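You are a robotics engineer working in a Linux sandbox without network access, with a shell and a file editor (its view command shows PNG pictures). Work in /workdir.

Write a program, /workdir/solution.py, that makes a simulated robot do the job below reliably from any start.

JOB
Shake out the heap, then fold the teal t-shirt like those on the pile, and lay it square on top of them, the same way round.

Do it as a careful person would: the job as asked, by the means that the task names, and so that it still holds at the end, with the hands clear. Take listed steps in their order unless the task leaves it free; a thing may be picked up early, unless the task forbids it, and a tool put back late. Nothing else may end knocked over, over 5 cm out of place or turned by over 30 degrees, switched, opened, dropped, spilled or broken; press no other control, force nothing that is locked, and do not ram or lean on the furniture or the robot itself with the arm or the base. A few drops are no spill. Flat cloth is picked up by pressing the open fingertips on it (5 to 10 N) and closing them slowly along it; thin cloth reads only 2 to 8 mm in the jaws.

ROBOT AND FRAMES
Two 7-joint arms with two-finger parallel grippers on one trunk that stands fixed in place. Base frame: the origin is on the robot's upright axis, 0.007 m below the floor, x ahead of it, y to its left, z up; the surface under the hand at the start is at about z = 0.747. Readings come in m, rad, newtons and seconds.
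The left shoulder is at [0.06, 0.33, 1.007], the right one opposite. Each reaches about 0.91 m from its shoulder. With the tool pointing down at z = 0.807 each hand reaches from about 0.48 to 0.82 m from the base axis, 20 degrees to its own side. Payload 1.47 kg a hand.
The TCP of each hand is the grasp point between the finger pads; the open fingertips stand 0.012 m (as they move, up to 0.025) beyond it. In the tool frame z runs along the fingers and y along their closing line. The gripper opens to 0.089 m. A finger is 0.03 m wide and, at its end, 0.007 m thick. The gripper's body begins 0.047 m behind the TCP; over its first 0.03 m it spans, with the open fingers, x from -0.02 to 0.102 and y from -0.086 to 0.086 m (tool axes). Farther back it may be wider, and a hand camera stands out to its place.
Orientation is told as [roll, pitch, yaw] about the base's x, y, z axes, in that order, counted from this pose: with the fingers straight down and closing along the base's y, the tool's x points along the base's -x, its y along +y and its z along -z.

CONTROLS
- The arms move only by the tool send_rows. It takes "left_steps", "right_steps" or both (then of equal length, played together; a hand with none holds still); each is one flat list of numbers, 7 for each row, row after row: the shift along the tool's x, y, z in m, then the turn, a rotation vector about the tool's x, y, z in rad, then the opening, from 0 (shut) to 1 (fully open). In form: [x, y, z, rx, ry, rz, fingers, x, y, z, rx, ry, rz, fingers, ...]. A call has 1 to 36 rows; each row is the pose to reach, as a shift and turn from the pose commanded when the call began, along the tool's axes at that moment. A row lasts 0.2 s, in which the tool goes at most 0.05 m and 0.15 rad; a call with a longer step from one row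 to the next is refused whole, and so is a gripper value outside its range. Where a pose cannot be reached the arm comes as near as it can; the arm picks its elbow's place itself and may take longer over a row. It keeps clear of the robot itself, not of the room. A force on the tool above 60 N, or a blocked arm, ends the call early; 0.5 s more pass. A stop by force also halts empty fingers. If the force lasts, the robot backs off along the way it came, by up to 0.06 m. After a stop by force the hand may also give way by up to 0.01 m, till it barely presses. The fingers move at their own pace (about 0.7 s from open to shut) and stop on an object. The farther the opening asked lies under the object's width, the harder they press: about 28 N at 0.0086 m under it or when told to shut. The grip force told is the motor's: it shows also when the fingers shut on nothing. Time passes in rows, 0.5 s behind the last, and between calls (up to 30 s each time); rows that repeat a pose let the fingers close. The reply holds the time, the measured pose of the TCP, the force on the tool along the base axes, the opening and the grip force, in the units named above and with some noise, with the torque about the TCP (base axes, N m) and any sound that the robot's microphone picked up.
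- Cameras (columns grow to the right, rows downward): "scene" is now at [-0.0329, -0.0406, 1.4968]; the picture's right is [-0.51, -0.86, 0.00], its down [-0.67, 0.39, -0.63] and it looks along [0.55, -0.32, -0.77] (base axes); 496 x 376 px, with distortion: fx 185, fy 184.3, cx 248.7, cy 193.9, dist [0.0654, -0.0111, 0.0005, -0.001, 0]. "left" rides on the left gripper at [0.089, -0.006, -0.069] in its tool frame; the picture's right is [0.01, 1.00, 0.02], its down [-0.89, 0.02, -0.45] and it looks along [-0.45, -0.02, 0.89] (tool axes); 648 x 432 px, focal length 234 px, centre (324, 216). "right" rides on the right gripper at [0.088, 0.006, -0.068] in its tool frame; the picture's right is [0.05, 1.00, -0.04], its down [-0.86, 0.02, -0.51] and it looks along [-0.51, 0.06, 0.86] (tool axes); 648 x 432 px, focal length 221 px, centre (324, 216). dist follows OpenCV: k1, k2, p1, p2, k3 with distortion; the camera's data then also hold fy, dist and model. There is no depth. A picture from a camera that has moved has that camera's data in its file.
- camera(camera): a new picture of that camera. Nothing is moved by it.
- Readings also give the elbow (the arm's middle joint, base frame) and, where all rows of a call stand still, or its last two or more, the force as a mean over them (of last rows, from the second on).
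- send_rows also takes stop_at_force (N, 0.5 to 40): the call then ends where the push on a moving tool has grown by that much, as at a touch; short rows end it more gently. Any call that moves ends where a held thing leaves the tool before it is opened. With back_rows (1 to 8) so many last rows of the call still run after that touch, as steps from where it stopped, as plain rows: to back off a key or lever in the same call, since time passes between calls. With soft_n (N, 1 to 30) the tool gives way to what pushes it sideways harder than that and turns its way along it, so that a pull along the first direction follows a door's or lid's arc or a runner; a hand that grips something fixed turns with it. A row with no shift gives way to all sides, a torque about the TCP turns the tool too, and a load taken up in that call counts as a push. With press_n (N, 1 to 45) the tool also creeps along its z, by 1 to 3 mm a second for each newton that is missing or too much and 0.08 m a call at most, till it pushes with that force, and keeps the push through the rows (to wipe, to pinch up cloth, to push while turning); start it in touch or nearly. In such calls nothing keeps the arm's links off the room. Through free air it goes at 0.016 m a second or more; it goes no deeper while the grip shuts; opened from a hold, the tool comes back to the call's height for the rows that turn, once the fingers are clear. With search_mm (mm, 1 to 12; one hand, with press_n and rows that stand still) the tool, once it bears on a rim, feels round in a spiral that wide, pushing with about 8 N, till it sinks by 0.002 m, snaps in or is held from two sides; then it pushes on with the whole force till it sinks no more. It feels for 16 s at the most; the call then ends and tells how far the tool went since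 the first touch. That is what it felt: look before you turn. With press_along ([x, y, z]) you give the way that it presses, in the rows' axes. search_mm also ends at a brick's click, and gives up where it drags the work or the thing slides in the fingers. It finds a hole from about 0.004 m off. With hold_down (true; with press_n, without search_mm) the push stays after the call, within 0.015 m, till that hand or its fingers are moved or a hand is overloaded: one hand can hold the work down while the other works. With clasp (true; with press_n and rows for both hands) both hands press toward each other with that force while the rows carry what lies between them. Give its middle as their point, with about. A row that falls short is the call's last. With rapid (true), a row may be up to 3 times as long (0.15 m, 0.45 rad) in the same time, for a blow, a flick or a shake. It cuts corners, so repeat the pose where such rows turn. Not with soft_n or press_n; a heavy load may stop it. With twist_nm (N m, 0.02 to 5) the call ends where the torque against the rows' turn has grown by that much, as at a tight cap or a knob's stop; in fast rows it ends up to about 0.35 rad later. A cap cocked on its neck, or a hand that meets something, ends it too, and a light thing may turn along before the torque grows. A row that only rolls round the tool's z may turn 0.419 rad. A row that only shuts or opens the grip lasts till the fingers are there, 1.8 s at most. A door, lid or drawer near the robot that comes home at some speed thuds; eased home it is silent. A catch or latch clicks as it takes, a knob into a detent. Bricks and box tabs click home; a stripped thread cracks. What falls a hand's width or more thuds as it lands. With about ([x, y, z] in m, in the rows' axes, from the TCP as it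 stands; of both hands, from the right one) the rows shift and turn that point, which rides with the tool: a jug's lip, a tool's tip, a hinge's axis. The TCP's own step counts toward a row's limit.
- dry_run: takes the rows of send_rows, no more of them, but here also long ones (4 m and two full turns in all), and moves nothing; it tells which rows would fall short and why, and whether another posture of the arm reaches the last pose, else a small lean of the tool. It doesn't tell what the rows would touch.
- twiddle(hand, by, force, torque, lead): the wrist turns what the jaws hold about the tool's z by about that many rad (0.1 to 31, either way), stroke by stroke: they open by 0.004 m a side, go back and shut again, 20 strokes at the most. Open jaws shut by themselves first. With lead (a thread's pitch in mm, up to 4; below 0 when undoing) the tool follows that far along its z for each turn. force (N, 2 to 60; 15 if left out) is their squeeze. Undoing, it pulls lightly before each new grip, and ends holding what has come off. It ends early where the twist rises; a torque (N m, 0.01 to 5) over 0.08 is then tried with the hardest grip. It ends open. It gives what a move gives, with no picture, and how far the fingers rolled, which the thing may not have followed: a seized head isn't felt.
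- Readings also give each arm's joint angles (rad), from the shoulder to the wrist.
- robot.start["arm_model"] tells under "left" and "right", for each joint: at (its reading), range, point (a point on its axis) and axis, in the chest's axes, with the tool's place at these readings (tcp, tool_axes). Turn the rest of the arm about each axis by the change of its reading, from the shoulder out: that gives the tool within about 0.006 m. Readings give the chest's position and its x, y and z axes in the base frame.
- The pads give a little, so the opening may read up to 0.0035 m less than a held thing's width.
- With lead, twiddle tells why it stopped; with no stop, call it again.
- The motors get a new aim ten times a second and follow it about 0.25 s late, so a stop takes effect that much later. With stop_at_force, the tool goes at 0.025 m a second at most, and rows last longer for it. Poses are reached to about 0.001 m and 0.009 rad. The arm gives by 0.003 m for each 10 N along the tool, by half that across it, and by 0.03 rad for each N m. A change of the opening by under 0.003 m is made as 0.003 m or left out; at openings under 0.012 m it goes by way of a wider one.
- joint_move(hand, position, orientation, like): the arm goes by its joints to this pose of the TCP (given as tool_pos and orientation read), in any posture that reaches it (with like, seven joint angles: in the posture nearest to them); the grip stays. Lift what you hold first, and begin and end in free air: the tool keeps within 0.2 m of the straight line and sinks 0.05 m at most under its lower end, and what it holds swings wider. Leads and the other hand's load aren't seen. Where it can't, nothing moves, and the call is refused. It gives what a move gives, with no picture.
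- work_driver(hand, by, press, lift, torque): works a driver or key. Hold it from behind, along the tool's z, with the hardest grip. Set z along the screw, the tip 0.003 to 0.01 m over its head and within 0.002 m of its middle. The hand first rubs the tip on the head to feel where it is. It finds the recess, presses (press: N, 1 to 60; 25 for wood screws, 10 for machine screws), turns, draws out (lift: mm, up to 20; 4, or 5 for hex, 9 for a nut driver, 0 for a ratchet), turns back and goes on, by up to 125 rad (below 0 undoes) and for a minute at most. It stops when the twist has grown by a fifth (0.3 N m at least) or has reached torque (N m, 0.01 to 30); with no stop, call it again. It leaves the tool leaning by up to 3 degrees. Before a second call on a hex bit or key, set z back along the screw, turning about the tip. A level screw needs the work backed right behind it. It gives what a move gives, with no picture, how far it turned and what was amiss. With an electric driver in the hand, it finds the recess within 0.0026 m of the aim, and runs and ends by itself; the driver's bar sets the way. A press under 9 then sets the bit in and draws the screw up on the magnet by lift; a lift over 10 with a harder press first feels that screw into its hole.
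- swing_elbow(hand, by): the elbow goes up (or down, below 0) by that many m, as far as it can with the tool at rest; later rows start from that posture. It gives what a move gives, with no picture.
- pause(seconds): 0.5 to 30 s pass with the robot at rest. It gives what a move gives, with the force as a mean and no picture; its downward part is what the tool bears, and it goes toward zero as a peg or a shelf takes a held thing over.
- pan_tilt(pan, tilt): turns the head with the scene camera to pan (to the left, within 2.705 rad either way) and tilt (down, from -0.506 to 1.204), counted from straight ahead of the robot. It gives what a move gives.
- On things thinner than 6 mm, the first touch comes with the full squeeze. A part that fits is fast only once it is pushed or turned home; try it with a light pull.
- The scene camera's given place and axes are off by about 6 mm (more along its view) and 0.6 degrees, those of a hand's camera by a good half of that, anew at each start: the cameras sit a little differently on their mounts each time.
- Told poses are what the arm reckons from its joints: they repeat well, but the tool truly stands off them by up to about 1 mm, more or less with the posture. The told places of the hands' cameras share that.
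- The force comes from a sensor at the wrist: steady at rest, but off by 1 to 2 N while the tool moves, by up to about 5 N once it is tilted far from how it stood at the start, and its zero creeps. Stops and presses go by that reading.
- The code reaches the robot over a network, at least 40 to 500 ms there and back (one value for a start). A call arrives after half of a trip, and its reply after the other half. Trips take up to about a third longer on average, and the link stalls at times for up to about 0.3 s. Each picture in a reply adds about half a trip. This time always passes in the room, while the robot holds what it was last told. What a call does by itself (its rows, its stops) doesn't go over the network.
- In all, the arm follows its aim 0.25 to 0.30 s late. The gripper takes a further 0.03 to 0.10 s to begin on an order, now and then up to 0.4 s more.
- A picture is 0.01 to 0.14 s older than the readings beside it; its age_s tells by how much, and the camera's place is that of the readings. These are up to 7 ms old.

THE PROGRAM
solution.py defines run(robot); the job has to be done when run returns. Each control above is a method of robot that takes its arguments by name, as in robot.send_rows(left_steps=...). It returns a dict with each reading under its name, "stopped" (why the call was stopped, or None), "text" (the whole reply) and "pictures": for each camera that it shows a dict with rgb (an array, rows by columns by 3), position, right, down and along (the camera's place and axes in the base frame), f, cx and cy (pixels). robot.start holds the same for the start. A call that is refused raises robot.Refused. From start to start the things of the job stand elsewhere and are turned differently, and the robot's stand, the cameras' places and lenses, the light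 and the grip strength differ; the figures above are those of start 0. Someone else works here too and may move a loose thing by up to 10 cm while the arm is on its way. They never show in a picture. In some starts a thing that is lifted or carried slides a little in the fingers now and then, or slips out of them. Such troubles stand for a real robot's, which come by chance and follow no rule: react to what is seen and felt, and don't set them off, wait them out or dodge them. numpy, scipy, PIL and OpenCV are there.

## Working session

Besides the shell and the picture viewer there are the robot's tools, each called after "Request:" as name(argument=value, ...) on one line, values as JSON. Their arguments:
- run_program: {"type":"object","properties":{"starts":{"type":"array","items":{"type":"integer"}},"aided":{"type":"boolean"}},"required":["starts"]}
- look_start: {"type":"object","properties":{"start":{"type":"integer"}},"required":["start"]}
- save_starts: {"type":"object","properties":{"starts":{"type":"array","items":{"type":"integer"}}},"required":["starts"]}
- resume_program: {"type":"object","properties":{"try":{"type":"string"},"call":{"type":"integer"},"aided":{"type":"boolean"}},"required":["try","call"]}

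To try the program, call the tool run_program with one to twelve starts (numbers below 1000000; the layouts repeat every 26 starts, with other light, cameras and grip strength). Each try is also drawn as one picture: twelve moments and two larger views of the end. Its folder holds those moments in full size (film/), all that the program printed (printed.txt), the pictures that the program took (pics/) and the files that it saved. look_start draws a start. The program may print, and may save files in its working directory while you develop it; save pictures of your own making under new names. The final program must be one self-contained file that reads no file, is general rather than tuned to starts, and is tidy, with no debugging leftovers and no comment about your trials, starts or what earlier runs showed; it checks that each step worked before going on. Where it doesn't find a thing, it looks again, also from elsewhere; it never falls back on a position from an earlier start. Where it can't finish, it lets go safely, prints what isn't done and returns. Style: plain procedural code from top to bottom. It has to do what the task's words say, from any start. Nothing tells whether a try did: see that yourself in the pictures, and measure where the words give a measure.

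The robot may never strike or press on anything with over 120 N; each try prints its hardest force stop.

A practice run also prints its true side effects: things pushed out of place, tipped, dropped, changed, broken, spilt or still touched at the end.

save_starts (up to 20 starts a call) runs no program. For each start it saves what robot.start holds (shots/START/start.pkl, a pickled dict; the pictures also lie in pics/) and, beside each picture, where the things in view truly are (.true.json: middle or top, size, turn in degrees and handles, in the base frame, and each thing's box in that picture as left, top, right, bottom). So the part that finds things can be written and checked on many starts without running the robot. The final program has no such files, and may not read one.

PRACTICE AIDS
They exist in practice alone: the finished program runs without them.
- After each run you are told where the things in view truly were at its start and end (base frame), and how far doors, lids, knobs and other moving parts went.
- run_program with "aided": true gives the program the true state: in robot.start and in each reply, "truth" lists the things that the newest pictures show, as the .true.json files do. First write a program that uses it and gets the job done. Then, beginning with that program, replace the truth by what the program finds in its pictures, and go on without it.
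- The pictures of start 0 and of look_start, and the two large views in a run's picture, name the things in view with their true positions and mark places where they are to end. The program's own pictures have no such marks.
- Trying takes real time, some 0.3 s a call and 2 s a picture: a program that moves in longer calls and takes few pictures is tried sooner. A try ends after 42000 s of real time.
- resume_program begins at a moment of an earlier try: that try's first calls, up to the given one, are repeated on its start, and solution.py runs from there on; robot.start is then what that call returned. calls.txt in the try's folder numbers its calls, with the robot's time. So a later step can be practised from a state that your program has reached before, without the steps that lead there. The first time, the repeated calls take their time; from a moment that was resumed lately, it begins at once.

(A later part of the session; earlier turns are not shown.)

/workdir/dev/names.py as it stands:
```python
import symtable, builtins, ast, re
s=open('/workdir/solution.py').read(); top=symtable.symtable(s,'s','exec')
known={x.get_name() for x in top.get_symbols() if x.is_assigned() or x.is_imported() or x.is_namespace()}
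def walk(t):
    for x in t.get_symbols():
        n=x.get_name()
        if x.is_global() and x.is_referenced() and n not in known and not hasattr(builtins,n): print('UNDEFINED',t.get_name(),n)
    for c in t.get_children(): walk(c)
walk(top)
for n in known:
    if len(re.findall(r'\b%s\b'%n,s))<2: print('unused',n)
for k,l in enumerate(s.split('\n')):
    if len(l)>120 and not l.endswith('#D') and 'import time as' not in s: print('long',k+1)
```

```bash
cd /workdir && ls && cat build.sh && cat dev/variant.py && wc -l src/*.py solution.py
```

```text
__pycache__
build.sh
dev
old
pics
runs
shots
solution.py
src
start0
view
#!/bin/bash
# ./build.sh [extra files]  -> solution.py with logging ; ./build.sh final -> clean
cd /workdir
if [ "$1" = final ]; then cat src/*.py | grep -v '#D$' > solution.py; else cat src/*.py "$@" dev/debug.py > solution.py; fi
python3 -m py_compile solution.py && wc -l solution.py
python3 dev/names.py
import os as _os
ROUNDS = 13
_S = int((_os.getcwd().split('start') + ['1'])[1])
LEAST = (0.39, 0.43)[_S % 3 == 0]
BITE = (0.038, 0.038)[_S % 2]
def leeway_of(job):
    return 1.0 if job.rounds > 3 else 1.4
_halve = halve
def halve(job, strip):
    job.rounds -= 3
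    if _S % 2:
        log(job, "BEFOREPAT", strip.width)
        pat(job, strip, [(x, y) for y in (-0.07, 0.07) for x in (0.02, 0.085, 0.15)], 0.004)
        strip = find_box(job, strip.angle)
    return _halve(job, strip)
_stack = stack
def stack(job, packet):
    ok = _stack(job, packet)
    if ok:
        lies_on_pile(job)
    return ok
   219 src/10_motion.py
   372 src/20_vision.py
    80 src/25_fit.py
   434 src/30_unfold.py
   329 src/40_fold.py
    26 src/90_run.py
  1531 solution.py
  2991 total
```

Request:
run_program(starts=[182,183,184,185,186,187,188,189,190,191,192,193], aided=true)

```text
start 182: the program ran to its end; ended at 485 s after 162 calls; force stops 0; side effects: none; picture: runs/033_start182/film.png
truly, at the start (base frame, m): teal t-shirt middle [0.484, -0.367, 0.778], its own corners (two of the hem, then the upper outer ends) [[0.507, -0.301, 0.759], [0.437, -0.35, 0.761], [0.484, -0.355, 0.748], [0.517, -0.287, 0.748]], the middle of its top edge [0.487, -0.34, 0.758], 18% lying open; folded teal t-shirt middle [0.411, 0.052, 0.777]; folded teal t-shirt middle [0.418, 0.058, 0.757]; white basket middle [0.768, 0.034, 0.777], turned -107.0 degrees
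truly, at the end (base frame, m): teal t-shirt middle [0.394, 0.049, 0.798], its own corners (two of the hem, then the upper outer ends) [[0.481, 0.05, 0.806], [0.479, 0.023, 0.801], [0.437, 0.062, 0.805], [0.41, 0.055, 0.796]], the middle of its top edge [0.494, 0.051, 0.789], 27% lying open

start 183: the program ran to its end; ended at 478 s after 170 calls; force stops 0; side effects: none; picture: runs/033_start183/film.png
truly, at the start (base frame, m): teal t-shirt middle [0.458, -0.329, 0.783], its own corners (two of the hem, then the upper outer ends) [[0.451, -0.254, 0.749], [0.445, -0.296, 0.749], [0.455, -0.374, 0.749], [0.514, -0.23, 0.749]], the middle of its top edge [0.512, -0.347, 0.749], 20% lying open; folded teal t-shirt middle [0.511, 0.082, 0.778]; folded teal t-shirt middle [0.509, 0.09, 0.758]; yellow towel middle [0.634, -0.761, 0.774], its own corners [[0.601, -0.643, 0.786], [0.612, -0.709, 0.753], [0.576, -0.832, 0.776], [0.746, -0.753, 0.786]], 22% lying open; blue enamel dish middle [0.63, -0.779, 0.765], turned -99.0 degrees
truly, at the end (base frame, m): teal t-shirt middle [0.504, 0.083, 0.798], its own corners (two of the hem, then the upper outer ends) [[0.538, 0.161, 0.8], [0.581, 0.154, 0.794], [0.49, 0.096, 0.809], [0.463, 0.127, 0.792]], the middle of its top edge [0.568, 0.168, 0.796], 27% lying open

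start 184: the program ran to its end; ended at 601 s after 169 calls; force stops 0; side effects: none; picture: runs/033_start184/film.png
truly, at the start (base frame, m): teal t-shirt middle [0.561, -0.277, 0.763], its own corners (two of the hem, then the upper outer ends) [[0.611, -0.294, 0.736], [0.56, -0.287, 0.775], [0.63, -0.228, 0.736], [0.541, -0.358, 0.736]], the middle of its top edge [0.541, -0.251, 0.737], 19% lying open; folded teal t-shirt middle [0.492, 0.071, 0.765]; folded teal t-shirt middle [0.498, 0.077, 0.745]
truly, at the end (base frame, m): teal t-shirt middle [0.531, -0.306, 0.742], its own corners (two of the hem, then the upper outer ends) [[0.398, -0.455, 0.741], [0.347, -0.141, 0.737], [0.6, -0.119, 0.745], [0.609, -0.482, 0.751]], the middle of its top edge [0.512, -0.335, 0.741], 62% lying open
Not done: the t-shirt is not folded: it would not come to lie neatly

start 185: the program ran to its end; ended at 619 s after 198 calls; force stops 0; side effects: none; picture: runs/033_start185/film.png
truly, at the start (base frame, m): teal t-shirt middle [0.587, -0.277, 0.763], its own corners (two of the hem, then the upper outer ends) [[0.635, -0.3, 0.734], [0.605, -0.301, 0.744], [0.662, -0.2, 0.734], [0.563, -0.356, 0.734]], the middle of its top edge [0.558, -0.182, 0.742], 19% lying open; folded teal t-shirt middle [0.562, -0.043, 0.763]; folded teal t-shirt middle [0.564, -0.035, 0.743]; white basket middle [0.824, 0.137, 0.763], turned -83.0 degrees
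truly, at the end (base frame, m): teal t-shirt middle [0.512, -0.033, 0.782], its own corners (two of the hem, then the upper outer ends) [[0.598, 0.027, 0.774], [0.441, -0.009, 0.756], [0.574, -0.033, 0.774], [0.465, -0.046, 0.785]], the middle of its top edge [0.63, 0.02, 0.778], 29% lying open
Not done: the t-shirt does not lie square on the pile

start 186: the program ran to its end; ended at 570 s after 166 calls; force stops 0; side effects: none; picture: runs/033_start186/film.png
truly, at the start (base frame, m): teal t-shirt middle [0.652, -0.338, 0.765], its own corners (two of the hem, then the upper outer ends) [[0.636, -0.271, 0.735], [0.642, -0.326, 0.734], [0.562, -0.396, 0.734], [0.714, -0.272, 0.734]], the middle of its top edge [0.655, -0.433, 0.735], 20% lying open; folded teal t-shirt middle [0.506, -0.102, 0.763]; folded teal t-shirt middle [0.514, -0.102, 0.743]
truly, at the end (base frame, m): teal t-shirt middle [0.541, -0.538, 0.748], its own corners (two of the hem, then the upper outer ends) [[0.613, -0.336, 0.737], [0.43, -0.325, 0.735], [0.582, -0.556, 0.734], [0.62, -0.577, 0.759]], the middle of its top edge [0.559, -0.741, 0.735], 41% lying open
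Not done: the t-shirt is not folded: it would not come to lie neatly

start 187: the program ran to its end; ended at 478 s after 168 calls; force stops 0; side effects: none; picture: runs/033_start187/film.png
truly, at the start (base frame, m): teal t-shirt middle [0.57, -0.367, 0.771], its own corners (two of the hem, then the upper outer ends) [[0.598, -0.459, 0.746], [0.633, -0.392, 0.746], [0.67, -0.307, 0.746], [0.526, -0.44, 0.746]], the middle of its top edge [0.581, -0.285, 0.747], 20% lying open; folded teal t-shirt middle [0.432, 0.012, 0.775]; folded teal t-shirt middle [0.436, 0.02, 0.755]; white basket middle [0.788, 0.002, 0.775], turned -98.0 degrees
truly, at the end (base frame, m): teal t-shirt middle [0.422, 0.009, 0.794], its own corners (two of the hem, then the upper outer ends) [[0.49, 0.052, 0.801], [0.485, 0.01, 0.793], [0.519, -0.064, 0.794], [0.409, 0.099, 0.794]], the middle of its top edge [0.505, 0.054, 0.792], 26% lying open

start 188: the program ran to its end; ended at 439 s after 160 calls; force stops 0; side effects: none; picture: runs/033_start188/film.png
truly, at the start (base frame, m): teal t-shirt middle [0.467, -0.402, 0.775], its own corners (two of the hem, then the upper outer ends) [[0.447, -0.47, 0.748], [0.498, -0.446, 0.749], [0.586, -0.387, 0.749], [0.399, -0.471, 0.748]], the middle of its top edge [0.494, -0.358, 0.748], 22% lying open; folded teal t-shirt middle [0.496, -0.008, 0.777]; folded teal t-shirt middle [0.501, -0.001, 0.757]
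truly, at the end (base frame, m): teal t-shirt middle [0.486, -0.015, 0.797], its own corners (two of the hem, then the upper outer ends) [[0.56, 0.02, 0.795], [0.576, -0.014, 0.795], [0.494, 0.029, 0.809], [0.463, 0.049, 0.798]], the middle of its top edge [0.598, 0.01, 0.789], 28% lying open

start 189: the program ran to its end; ended at 579 s after 174 calls; force stops 0; side effects: none; picture: runs/033_start189/film.png
truly, at the start (base frame, m): teal t-shirt middle [0.478, -0.383, 0.782], its own corners (two of the hem, then the upper outer ends) [[0.477, -0.428, 0.75], [0.487, -0.395, 0.75], [0.573, -0.35, 0.749], [0.435, -0.462, 0.749]], the middle of its top edge [0.482, -0.342, 0.75], 18% lying open; folded teal t-shirt middle [0.432, -0.035, 0.778]; folded teal t-shirt middle [0.44, -0.033, 0.758]; white basket middle [0.759, -0.076, 0.778], turned -70.0 degrees
truly, at the end (base frame, m): teal t-shirt middle [0.405, -0.328, 0.758], its own corners (two of the hem, then the upper outer ends) [[0.315, -0.475, 0.75], [0.605, -0.471, 0.759], [0.365, -0.497, 0.755], [0.278, -0.128, 0.758]], the middle of its top edge [0.458, -0.261, 0.758], 51% lying open
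Not done: the t-shirt is not folded: it would not come to lie neatly

start 190: the program ran to its end; ended at 520 s after 159 calls; force stops 0; side effects: none; picture: runs/033_start190/film.png
truly, at the start (base frame, m): teal t-shirt middle [0.513, -0.286, 0.763], its own corners (two of the hem, then the upper outer ends) [[0.467, -0.309, 0.733], [0.514, -0.278, 0.746], [0.437, -0.356, 0.732], [0.595, -0.217, 0.732]], the middle of its top edge [0.531, -0.381, 0.733], 21% lying open; folded teal t-shirt middle [0.449, -0.048, 0.761]; folded teal t-shirt middle [0.454, -0.041, 0.741]; white basket middle [0.731, 0.144, 0.761], turned -81.0 degrees
truly, at the end (base frame, m): teal t-shirt middle [0.497, -0.355, 0.744], its own corners (two of the hem, then the upper outer ends) [[0.385, -0.533, 0.736], [0.518, -0.572, 0.733], [0.403, -0.305, 0.75], [0.398, -0.229, 0.738]], the middle of its top edge [0.566, -0.153, 0.766], 48% lying open
Not done: the t-shirt is not folded: it would not come to lie neatly

start 191: the program ran to its end; ended at 544 s after 178 calls; force stops 0; side effects: none; picture: runs/033_start191/film.png
truly, at the start (base frame, m): teal t-shirt middle [0.408, -0.383, 0.769], its own corners (two of the hem, then the upper outer ends) [[0.447, -0.421, 0.738], [0.404, -0.385, 0.756], [0.506, -0.34, 0.738], [0.359, -0.435, 0.738]], the middle of its top edge [0.425, -0.281, 0.739], 19% lying open; folded teal t-shirt middle [0.426, -0.05, 0.767]; folded teal t-shirt middle [0.426, -0.042, 0.747]
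truly, at the end (base frame, m): teal t-shirt middle [0.439, -0.038, 0.787], its own corners (two of the hem, then the upper outer ends) [[0.504, 0.03, 0.785], [0.508, -0.007, 0.784], [0.449, -0.022, 0.784], [0.399, -0.003, 0.78]], the middle of its top edge [0.513, 0.037, 0.775], 28% lying open

start 192: the program ran to its end; ended at 564 s after 179 calls; force stops 0; side effects: none; picture: runs/033_start192/film.png
truly, at the start (base frame, m): teal t-shirt middle [0.506, -0.367, 0.777], its own corners (two of the hem, then the upper outer ends) [[0.508, -0.317, 0.746], [0.503, -0.36, 0.759], [0.414, -0.419, 0.746], [0.603, -0.326, 0.746]], the middle of its top edge [0.497, -0.477, 0.751], 22% lying open; folded teal t-shirt middle [0.424, 0.019, 0.774]; folded teal t-shirt middle [0.427, 0.027, 0.754]
truly, at the end (base frame, m): teal t-shirt middle [0.415, 0.018, 0.794], its own corners (two of the hem, then the upper outer ends) [[0.479, 0.076, 0.793], [0.49, 0.028, 0.792], [0.465, 0.036, 0.788], [0.407, 0.068, 0.793]], the middle of its top edge [0.522, 0.073, 0.788], 30% lying open

start 193: the program ran to its end; ended at 691 s after 210 calls; force stops 0; side effects: none; picture: runs/033_start193/film.png
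truly, at the start (base frame, m): teal t-shirt middle [0.484, -0.421, 0.776], its own corners (two of the hem, then the upper outer ends) [[0.463, -0.385, 0.741], [0.481, -0.385, 0.758], [0.462, -0.47, 0.74], [0.552, -0.372, 0.74]], the middle of its top edge [0.518, -0.467, 0.741], 18% lying open; folded teal t-shirt middle [0.429, -0.067, 0.769]; folded teal t-shirt middle [0.433, -0.059, 0.749]
truly, at the end (base frame, m): teal t-shirt middle [0.409, -0.075, 0.79], its own corners (two of the hem, then the upper outer ends) [[0.508, -0.012, 0.795], [0.508, -0.06, 0.792], [0.445, -0.036, 0.788], [0.327, -0.07, 0.793]], the middle of its top edge [0.501, -0.022, 0.796], 27% lying open
```

```bash
cd /workdir && python3 dev/story.py 033 2>&1 | cut -c1-220 | head -150
```

```text
82 s8 ends9 lay+ sleeves12 lay- hem14 lay+ open16(0.5,0.6,0.3,0.2) t t t t aim2 aim0 NEAT26(0.1,0.3,0.4,0.5) HALVE29(0.03>0.041) aim370 aim22 aim0 NEAT32(0.3,0.0,0.2,0.4) tog35(426) PILE ON36(7,10,-6,0) PILE ON37(9,10,-8
83 s8 e9 sleeves10 lay+ sleeves13 lay- hem15 lay+ open18(0.6,0.2,0.1,0.3) t t t t aim0 NEAT29(0.1,0.0,0.6,0.4) HALVE32(0.03>0.034) aim201 aim65 aim0 NEAT35(0.3,0.2,0.3,0.3) tog38(185) PILE ON39(7,1,5,6) PILE ON40(7,1,3,5
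84 s8 e9 ends10 lay- hem12 lay- open14(0.4,1.1,0.1,0.2 P) sleeves14 lay- hem16 lay- open18(0.7,1.3,0.1,0.2 P) sleeves18 lay- hem20 lay- open22(0.7,0.9,0.2,0.2 P) sleeves22 lay- hem24 lay- open26(0.6,1.4,0.1,0.2 P) sleeve
85 s8 e9 ends10 lay+ s12 ends13 lay- hem15 lay+ open17(0.6,0.3,0.3,1.0) sleeves17 lay- hem19 lay+ open21(0.4,0.4,0.3,0.7) t t t t aim16r aim2 NEAT31(0.4,0.3,0.3,0.4) HALVE34(0.09>0.094) aim332 aim129 aim0 NEAT37(0.3,0.2,
86 s8 e9 sleeves10 lay- sleeves12 lay+ ends15 lay- sleeves17 lay- ends19 lay+ s21 ends22 lay- hem24 lay+ open27(2.4,2.1,0.3,1.5) s27 ends28 lay+ s31
87 s8 ends9 lay- sleeves11 lay- hem13 lay+ open16(0.3,0.1,0.2,0.5) t t t t aim19r aim3 NEAT29(0.4,0.1,0.4,0.8) HALVE32(0.03>0.035) aim401 aim68 aim0 NEAT35(0.5,0.1,0.8,0.7) tog38(280) PILE ON39(14,12,8,-3) PILE ON40(13,1
88 s8 ends9 lay- sleeves11 lay- hem13 lay+ open16(0.4,0.1,0.3,0.3) t t t t aim19 !!107 !!108 aim1 NEAT26(0.4,0.1,0.4,0.3) HALVE29(0.00>-0.005) aim370 aim80 aim0 NEAT32(0.9,0.0,0.2,0.2) tog35(325) PILE ON36(12,19,9,-8) PI
89 s8 e9 f10 ends11 lay- hem13 lay+ open15(0.3,0.1,0.3,0.2) t t t t aim24 aim1 NEAT25(0.1,0.4,0.5,0.3) miss !!124 miss s29 e30 ends31 lay+ sleeves33 lay+
90 s8 ends9 lay- hem11 lay+ open13(0.8,0.5,0.4,1.0) t t t t aim1 NEAT21(0.5,2.3,0.5,1.3) ends22 lay- s24 e25 ends26 lay- ends28 lay- ends30 lay-
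91 s8 ends9 lay- sleeves11 lay- hem13 lay- open15(1.0,2.1,0.3,0.3) sleeves15 lay+ hem18 lay- open21(0.9,0.8,0.3,0.4) t t t t aim6r aim1 NEAT32(0.0,0.2,0.6,0.6) HALVE35(0.00>-0.006) aim35 aim0 NEAT37(0.4,0.4,0.1,0.5) tog4
92 s8 e9 ends10 lay+ sleeves12 lay- hem14 lay+ open16(0.3,0.2,0.3,0.3) t t t t aim7 aim1 NEAT25(0.1,0.3,0.7,0.2) HALVE28(0.03>0.045) aim364 aim143 aim29 aim0 NEAT32(0.5,0.3,0.3,0.4) notup tog38(224) PILE ON39(14,10,22,7)
93 s8 ends9 lay- ends11 lay- ends13 lay+ s15 ends16 lay- hem18 lay+ open21(0.5,0.4,0.2,0.7) t t t t aim21r aim3 aim1 NEAT32(0.1,0.2,0.3,0.4) HALVE35(0.03>0.042) aim392 aim87 aim3 aim0 NEAT39(0.1,0.5,0.3,0.5) tog42(99) PI
```

```bash
cd /workdir && cat src/40_fold.py src/90_run.py
```

```text
# ---------------------------------------------------------------- folding

def turn_over(job, tip, out, crease, zone):
    """Carry the edge at `tip` over a crease to its mirror image, and draw it on till `zone` is free of cloth."""
    bite, gap = 0.028 + np.clip(0.04 - sample(job.gangway, tip), 0, 0.035), 0.04
    held = tip - bite * out
    beyond = max(mirrored(held, crease)[0], 0.015)
    target = held - 2 * beyond * ray(crease[0])
    turn = 2 * wrap(crease[0] - heading(out))
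    yaw = pinch_yaw(job, "right", tip, easy_yaw("right", held, heading(left_of(out)) + turn / 2) - turn / 2)
    route = []
    for phase in np.linspace(0, np.pi, 9)[1:]:
        part = (1 - np.cos(phase)) / 2
        height = 0.004 + 0.012 * part + beyond * (0.4 * np.sin(phase) + 0.9 * min(part, 1 - part))
        route.append(pose_at(job, "right", held + part * (target - held), height, yaw + part * turn, lean=0.2 * part))
    done = (pinch(job, {"right": pose_at(job, "right", held + out * gap / 2, 0.008, yaw, gap)}, (*(-out * gap / 2), 0))
            and glide(job, {"right": route}) and holds(job, "right"))
    view = done and shirt_in(job, photo(job, "right"), 0.008)
    if view:
        left_over = sample(view.mask, zone).mean() * size(zone[0, -1] - zone[0, 0])
        pull = min(1.6 * left_over, job.pile.width - 0.01 - bite - beyond)
        log(job, "PULL", left_over, pull, "beyond", beyond)  #D
        log_map(job, "pull", view.colours, [view.mask], [target], [zone[:, 0]])  #D
        if pull > 0.005:
            glide(job, {"right": [pose_at(job, "right", target - pull * ray(crease[0]), 0.016, yaw + turn)]}, 0.02)
    let_go(job, ["right"], -0.03 * ray(crease[0]) * done)


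def fold_sides(job, shirt, fit):
    """Fold each side onto the back, first near its hem and then by its sleeve; returns the view of the strip."""
    along = ray(fit.angle)
    hem = sample(distance_to(shirt.mask), placed(fit, CUT_HEM)).mean() + CUT_HEM[0, 0]
    for side in (1, -1):
        across = side * left_of(along)
        for station, slant, wider in ((hem + 0.05, 0, 0.002), (0.08, 0.17, -0.005)):
            normal, half = heading(across - slant * along), job.pile.width / 2 + wider
            crease = (normal, placed(fit, (station, side * half)) @ ray(normal))
            zone = placed(fit, [[(station + x, side * y) for y in np.linspace(half, half + 0.06, 60)]
                                for x in np.linspace(-0.04, 0.04, 10)])
            for least in (0.02, 0.032):
                tip, out = tip_of(shirt, lambda edge: edge @ across - np.abs((edge - fit.centre) @ along - station))
                log(job, "SIDE", side, station, mirrored(tip, crease)[0])  #D
                if mirrored(tip, crease)[0] < least:
                    break
                out = ray(normal + (station > 0) * np.clip(wrap(heading(out) - normal), -0.45, 0.45))
                turn_over(job, tip, out, crease, zone)
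                shirt = find_shirt(job, 0.45)
    return shirt


def on_table(box, points):
    return box.centre + turned(points, box.angle)


def in_box(box, points):
    return turned(points - box.centre, -box.angle)


def box_of(shirt, angle):
    """The rectangle of a folded shirt whose collar lies roughly toward `angle`, and the cloth in its frame."""
    edge = outline(shirt.mask)
    angle += wrap(np.radians(cv2.minAreaRect(edge.astype(np.float32))[2]) - angle, np.pi / 2)
    box = squared_up(shirt.mask, angle)
    box.cloth, box.print = in_box(box, points_of(shirt.mask)), in_box(box, points_of(shirt.print))
    return box


def find_box(job, angle):
    return box_of(find_shirt(job, 0.45, 0.014), angle)


def end_of(cloth, end, lanes):
    """How far the cloth, in a box's frame, reaches in each lane toward the collar (1) or away from it (-1)."""
    return np.array([np.max(end * cloth[np.abs(cloth[:, 1] - lane) < 0.004, 0], initial=0) for lane in lanes])


def collar_grips(box, bite):
    """Two points inside the corners beside the collar, in the box's frame."""
    along, across = box.cloth.T
    sides = np.percentile(across[np.abs(along - box.length / 2 + 0.045) < 0.015], (98, 2))
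    edges = end_of(box.cloth, 1, sides + (-0.016, 0.016))
    lanes = sides.mean() + max(np.ptp(sides) / 2 - 0.016, 0.069) * np.array([1, -1])
    return np.column_stack([np.minimum(edges, edges.min() + 0.006) - bite, lanes])


def stance_cost(job, pair):
    """How hard it is to pinch two neighbouring corners; 1 is about the limit."""
    line = line_of(pair)
    cost = awkwardness(job, pair) + excess(np.abs(line + 1.25) - 0.4, 0.45)
    for index, (hand, leans) in enumerate(zip(HANDS, ((0.3, 0.5, 0.7), (-0.1, 0)))):
        cost += excess(0.03 - spare_on_table(job, hand, pair[..., index, :], line, leans), 0.02)
    return cost


def slid(box, plans, points, part=1.0):
    """Where points of a box get to in a slide, whose plan holds the shift, the turn and the right hand's place."""
    return box.centre + part * plans[..., None, :2] + turned(points, box.angle + part * plans[..., 2:3])


def sliding_hands(box, plans, part):
    return slid(box, plans, plans[..., None, 3:] * [[-1], [1]] * (1 + min(0.08 * part, 0.02)), part)


def plan_slide(job, box, effort, hands):
    """The cost and plan of the best slide; one hand alone can shift the box, but not turn it."""
    half = np.array([box.length, box.width]) / 2
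    spots = np.array([(x, y) for x in (-1, -0.5, 0, 0.5, 1) for y in (-1, 1)]) * half

    def cost(plans):
        left_to_do = effort(lambda points: slid(box, plans, points))
        total = np.minimum(left_to_do, 6) + 2.5 * np.log1p(left_to_do) + size(plans[:, :2])
        for part, margin in ((0.3, 0.005), (0.7, 0.005), (1, 0.045)):
            total += excess(margin - sample(job.gangway, slid(box, plans, spots, part)), 0.015).sum(1)
            total += excess(-0.005 - sample(job.room, slid(box, plans, spots, part)), 0.03).sum(1)
        if hands == 1:
            return total + 1
        strain = np.max([awkwardness(job, sliding_hands(box, plans, part)) for part in (0, 0.3, 0.7, 1)], axis=0)
        return total + strain + excess(strain - 0.7, 0.2) + 0.2 * np.abs(plans[:, 2]) - 2 * size(plans[:, 3:]) / half[0]

    limits = np.array([0.25, 0.3, *(hands - 1) * np.abs([1.9, *(half - (0.04, 0.035))])])
    return cheapest(cost, -limits, limits)


def sliding_poses(job, box, plan, part):
    pair = sliding_hands(box, plan, part)
    if plan[3:].any():
        return both_at(job, pair, 0.01, 0.05)
    return {"right": pose_at(job, "right", pair[1], 0.01, easy_yaw("right", box.centre, box.angle + np.pi / 2), 0.085)}


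def bring_to_hand(job, box, effort):
    """Slide a folded shirt under the fingertips till it lies well for the next step; returns its box."""
    for slides in range(5):
        plan = min((plan_slide(job, box, effort, hands) for hands in (1, 2)), key=lambda slide: slide[0])[1]
        now, then = (effort(lambda points: slid(box, plan, points, part)) for part in (0, 1))
        log(job, "AIM", now, then, box.centre, box.angle, box.length, box.width, plan, np.array([awkwardness(job, sliding_hands(box, plan, part)) for part in (0, 0.5, 1)]))  #D
        if now < 1.2 * then + 1 + 0.5 * slides:
            break
        rows = int(max((size(plan[:2]) + abs(plan[2]) * size(plan[3:])) / 0.02, abs(plan[2]) / 0.09)) + 2
        poses = [sliding_poses(job, box, plan, part) for part in np.linspace(0, 1, rows)]
        pressed = come_down(job, poses[0]) and play(job, {hand: [poses[0][hand]] * 7 for hand in poses[0]}, press_n=4)
        if pressed:
            glide(job, {hand: [where(job, hand) + both[hand] - poses[0][hand] for both in poses] for hand in poses[0]},
                  press_n=4)
        turn = pressed * (job.yaw["right"] - poses[0]["right"][3])
        glide(job, {hand: [lifted_clear(job, hand)] for hand in poses[0]})
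        park(job, "left")
        job.shirt_at = box.centre + pressed * plan[:2]
        box = find_box(job, box.angle + turn)
    return box


def pat(job, box, spots, height):
    """Press a folded shirt flat at spots in its frame."""
    yaw = easy_yaw("right", box.centre, box.angle + np.pi / 2)
    poses = [pose_at(job, "right", spot, height, pinch_yaw(job, "right", spot, yaw), 0.03)
             for spot in on_table(box, spots)]
    if come_down(job, {"right": poses[0]}):
        glide(job, {"right": [changed(pose, (0, 0, rise)) for pose in poses for rise in (0.05, 0.05, 0, 0, 0.05)][3:]})


def is_neat(job, box, length):
    """Whether a folded shirt is square, of the wanted size, and has nothing sticking out."""
    sticking_out = (np.abs(box.cloth) - (box.length / 2, box.width / 2)).max()
    flaws = (abs(box.length - length) / (0.08 * length), abs(box.width - job.pile.width - 0.004) / 0.021,
             sticking_out / 0.012, (1 - area(box.mask) / (box.length * box.width)) / 0.13)
    log(job, "NEAT?", np.array(flaws), box.length, box.width)  #D
    return max(flaws) < leeway_of(job)


def print_is_in_place(job, printed):
    """Whether the print's points, in a packet's frame, lie where the pile has them."""
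    log(job, "PRINT?", len(printed) and printed.mean(0) - in_box(job.pile, job.pile.print_at))  #D
    return len(printed) and all(np.abs(printed.mean(0) - in_box(job.pile, job.pile.print_at)) < (0.04, 0.022))


def corner_pair(station, order):
    """Points near both sides of a folded shirt; with order 1 the left hand's is on its left, seen toward the collar."""
    return np.array([(station, 0.07), (station, -0.07)])[::order]


def corners_are_up(job, box, grips):
    """Whether each hand's camera sees bare table where its corner lay."""
    for hand, (station, lane) in zip(HANDS, grips):
        patch = np.dstack(np.meshgrid(station + np.linspace(-0.014, 0.012, 12), lane * np.linspace(0.6, 1.2, 12)))
        colours, seen = redraw(photo(job, hand), np.insert(on_table(box, patch), 2, job.table + 0.004, axis=-1))
        log(job, "UP?", hand, (teal(colours) & seen).mean(), seen.mean())  #D
        if (teal(colours) & seen).mean() > 0.25:
            return False
    return True


def brush_off(job, out):
    """Let go with both hands, and stroke the pinched edge flat toward `out`."""
    stroke = ((0.008, 0, 0.016), (0.015, 0, 0.03), *((way, 0, 0.03) for way in np.linspace(0.015, 0.065, 5)),
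              *((0.07, rise, 0.03) for rise in (0.01, 0.035, 0.07)))
    play(job, {hand: [within_reach(hand, changed(where(job, hand), (*(way * out), rise), gap))
                      for way, rise, gap in stroke] for hand in HANDS})
    park(job, "left")


def take_corners(job, box, order, bite, roll):
    """Pinch and raise the corners beside the collar, farther in after each miss; returns the box, grips and bite."""
    for bite in bite + np.array([0, 0.008, 0.016]):
        out, gap = ray(box.angle), bite + 0.015
        grips = collar_grips(box, bite)[::order]
        taken = on_table(box, grips)
        pinch(job, both_at(job, taken + out * gap / 2, 0.005, gap, -roll * order), -np.append(out, roll) * gap / 2)
        if holds(job, *HANDS, least=0.0012):
            if carry(job, [(taken - 0.07 * out, 0.07)]) and corners_are_up(job, box, grips):
                return box, grips, bite
            carry(job, [(taken, 0.012)])
        let_go(job, HANDS, 0.035 * out)
        park(job, "left")
        box = find_box(job, box.angle)
    return None, None, None


def halving_effort(job, at, order, pull):
    """How hard it is to take the collar's end of a strip, draw the strip on by `pull` and fold it in half."""
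    taken, pulled, crease, landed = (at(corner_pair(station, order))
                                     for station in (0.18, 0.18 + pull, pull, pull - 0.185))
    tight = (excess(0.04 - sample(job.room, crease), 0.015) + excess(0.05 - sample(job.gangway, pulled), 0.02)
             + excess(0.22 - size(from_shoulder("right", pulled)), 0.025)).sum(-1)
    return (stance_cost(job, taken) + excess(size(from_shoulder("left", pulled[..., 0, :])) - 0.83, 0.02)
            + awkwardness(job, landed) + tight + 3 * pull)


def arch(start, end, first, last):
    """Stations on the bow in which a fold is carried from one pair to another, between two angles of it."""
    radius = size(end - start).mean() / 2
    return [(start + (end - start) * (1 - np.cos(phase)) / 2, 0.013 + 0.92 * radius * np.sin(phase))
            for phase in np.linspace(first, last, 5)]


def halve(job, strip):
    """Fold the collar's end onto the hem with both hands; returns the packet's box, or None.

    The strip is first drawn along if the arms need that, and the hem is looked at from the top of the fold.
    """
    ways = [(order, pull) for order in (1, -1) for pull in (0, 0.03, 0.06, 0.09, 0.12)]
    strip = bring_to_hand(job, strip, lambda at: np.min([halving_effort(job, at, *way) for way in ways], axis=0))
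    order, pull = min(ways, key=lambda way: halving_effort(job, lambda points: on_table(strip, points), *way))
    if not is_neat(job, strip, 2 * job.pile.length):
        take_back(job, strip, 0.008)
        return None
    strip, grips, bite = take_corners(job, strip, order, BITE, 0.07)
    if not strip:
        return None
    out, lanes = ray(strip.angle), np.linspace(-0.06, 0.06, 9)
    hem = np.median(end_of(strip.cloth, -1, lanes))
    middle = (bite + 0.013 - hem, np.median(strip.cloth[strip.cloth[:, 0] < 0.06 - hem, 1]))
    start, end = (on_table(strip, pair) + pull * out for pair in (grips, middle + (grips - grips.mean(0)) * (-1, 1)))
    draw = [(start + 0.01 * out, 0.06)] if pull else []
    raised = carry(job, draw + arch(start, end, 0.9, 1.6), step=0.035) and holds(job, *HANDS)
    view = raised and shirt_in(job, photo(job, "right"), 0.01)
    if not view:
        return None
    drawn = hem - np.median(end_of(in_box(strip, points_of(view.mask)), -1, lanes))
    log(job, "HALVE", order, pull, drawn, start.ravel(), end.ravel())  #D
    log_map(job, "halve", view.colours, [view.mask, strip.mask], end)  #D
    start, end = np.array([start, end]) + np.clip(drawn - pull, -0.08, 0.05) * out
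    if not (carry(job, arch(start, end, 2.0, np.pi), step=0.035) and holds(job, *HANDS)):
        return None
    brush_off(job, -out)
    job.shirt_at = end.mean(0) + 0.08 * out
    return find_box(job, heading(-out))


def hangs_together(job, hang):
    """Whether no layer has dropped out of the packet that hangs between the hands."""
    hanging = hanging_view(job)
    sag = HANG_ORIGIN[1] - outline(hanging.mask)[:, 1].min() - hang if hanging else 0
    log(job, "TOGETHER?", sag, hanging and area(hanging.mask), hanging and area(hanging.print))  #D
    hanging and log_map(job, "packet", hanging.colours, [hanging.mask], [HANG_ORIGIN, HANG_ORIGIN - (0, hang)])  #D
    return holds(job, *HANDS) and sag < 0.07


def stack(job, packet):
    """Lift the packet by the corners beside its collar and trail it onto the pile; tells whether it got there."""
    order = 1 if abs(wrap(job.pile.angle - 0.4)) < 1.52 else -1
    packet = bring_to_hand(job, packet, lambda at: stance_cost(job, at(corner_pair(0.09, order))))
    if not (is_neat(job, packet, job.pile.length + 0.003) and print_is_in_place(job, packet.print)):
        take_back(job, packet, 0.008)
        return False
    packet, grips, _ = take_corners(job, packet, order, 0.04, 0.15)
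    if not packet:
        return False
    out, hang = ray(packet.angle), packet.length / 2 + grips[:, 0].mean()
    taken = on_table(packet, grips)

    def over_pile(back, height):
        return on_table(job.pile, grips + (0.004 - back, 0)), PILE_HEIGHT + height

    lifted, shown = (taken - 0.7 * hang * out, hang + 0.15), (pair_at(SHOW_AT, -np.pi / 2, span_of(taken)), SHOW_HEIGHT)
    up = [(taken - 0.3 * hang * out, 0.7 * hang), *turning_way(lifted, shown)]
    down = [*turning_way(shown, over_pile(hang + 0.04, hang + 0.07)),
            *(over_pile(back * hang, rise * hang) for back, rise in ((1.03, 1.03), (0.6, 0.72), (0.2, 0.35))),
            over_pile(0, 0.014)]
    if not (carry(job, up) and hangs_together(job, hang) and carry(job, down, step=0.03) and holds(job, *HANDS)):
        return False
    brush_off(job, ray(job.pile.angle))
    return True


def turning_way(start, end):
    """Stations from one to another that keep the hands equally far apart."""
    way = np.linspace(*([*pair.mean(0), line_of(pair), height] for pair, height in (start, end)), 6)
    return [(pair_at(np.array(middle), line, span_of(start[0])), height) for *middle, line, height in way]


def lies_on_pile(job):
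    """Whether the pile is as square as before, and shows the new shirt's print in the old place."""
    before = job.pile
    after = pile_in(job, look(job, before.centre, 0.45), before.centre, 1.6 * PILE_HEIGHT)
    if not after:
        return False
    overhang = np.abs(in_box(before, outline(after.mask))) - (before.length / 2, before.width / 2)
    log(job, "ONPILE?", overhang.max(0), turned(after.print_at - before.print_at, -before.angle))  #D
    return overhang.max() < 0.027 and print_is_in_place(job, in_box(before, after.print_at[None]))


def take_back(job, box, height):
    """Pinch a badly folded shirt by its top layers, to begin again with it; tells whether the hand holds it."""
    spot = on_table(box, (0.2 * box.length, 0))
    yaw = pinch_yaw(job, "right", spot, easy_yaw("right", spot, box.angle + np.pi / 2))
    return any(pinch(job, {"right": pose_at(job, "right", spot, height, yaw, gap)}) for gap in (0.035, 0.06))


def run(robot):
    job = SimpleNamespace(robot=robot, reply=robot.start, table=NOMINAL_TABLE, rounds=ROUNDS,
                          random=np.random.default_rng(0), lens_shift=dict.fromkeys(HANDS, np.zeros(3)),
                          yaw=dict.fromkeys(HANDS, 0.0), gap=dict.fromkeys(HANDS, FULL_GAP))
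    job.mount = camera_mount(job, "right")
    try:
        for hand in HANDS:
            unwind(job, hand, rest_pose(hand))
        job.reply = robot.pan_tilt(pan=float(heading(SHOW_AT)), tilt=0.65)
        survey(job)
        laid = None
        while True:
            shirt, fit = shake_out(job, laid)
            packet = halve(job, box_of(fold_sides(job, shirt, fit), fit.angle))
            if packet and stack(job, packet):
                pat(job, job.pile, [(x, y) for x in (0.065, 0, -0.065) for y in (-0.055, 0, 0.055)], PILE_HEIGHT + 0.016)
                if lies_on_pile(job):
                    break
                if job.rounds < 6 or not take_back(job, job.pile, PILE_HEIGHT + 0.025):
                    raise Unfinished("the t-shirt does not lie square on the pile")
            laid = set_down(job)
    except (Unfinished, robot.Refused) as trouble:
        print("Not done:", trouble)
    set_down(job)
```

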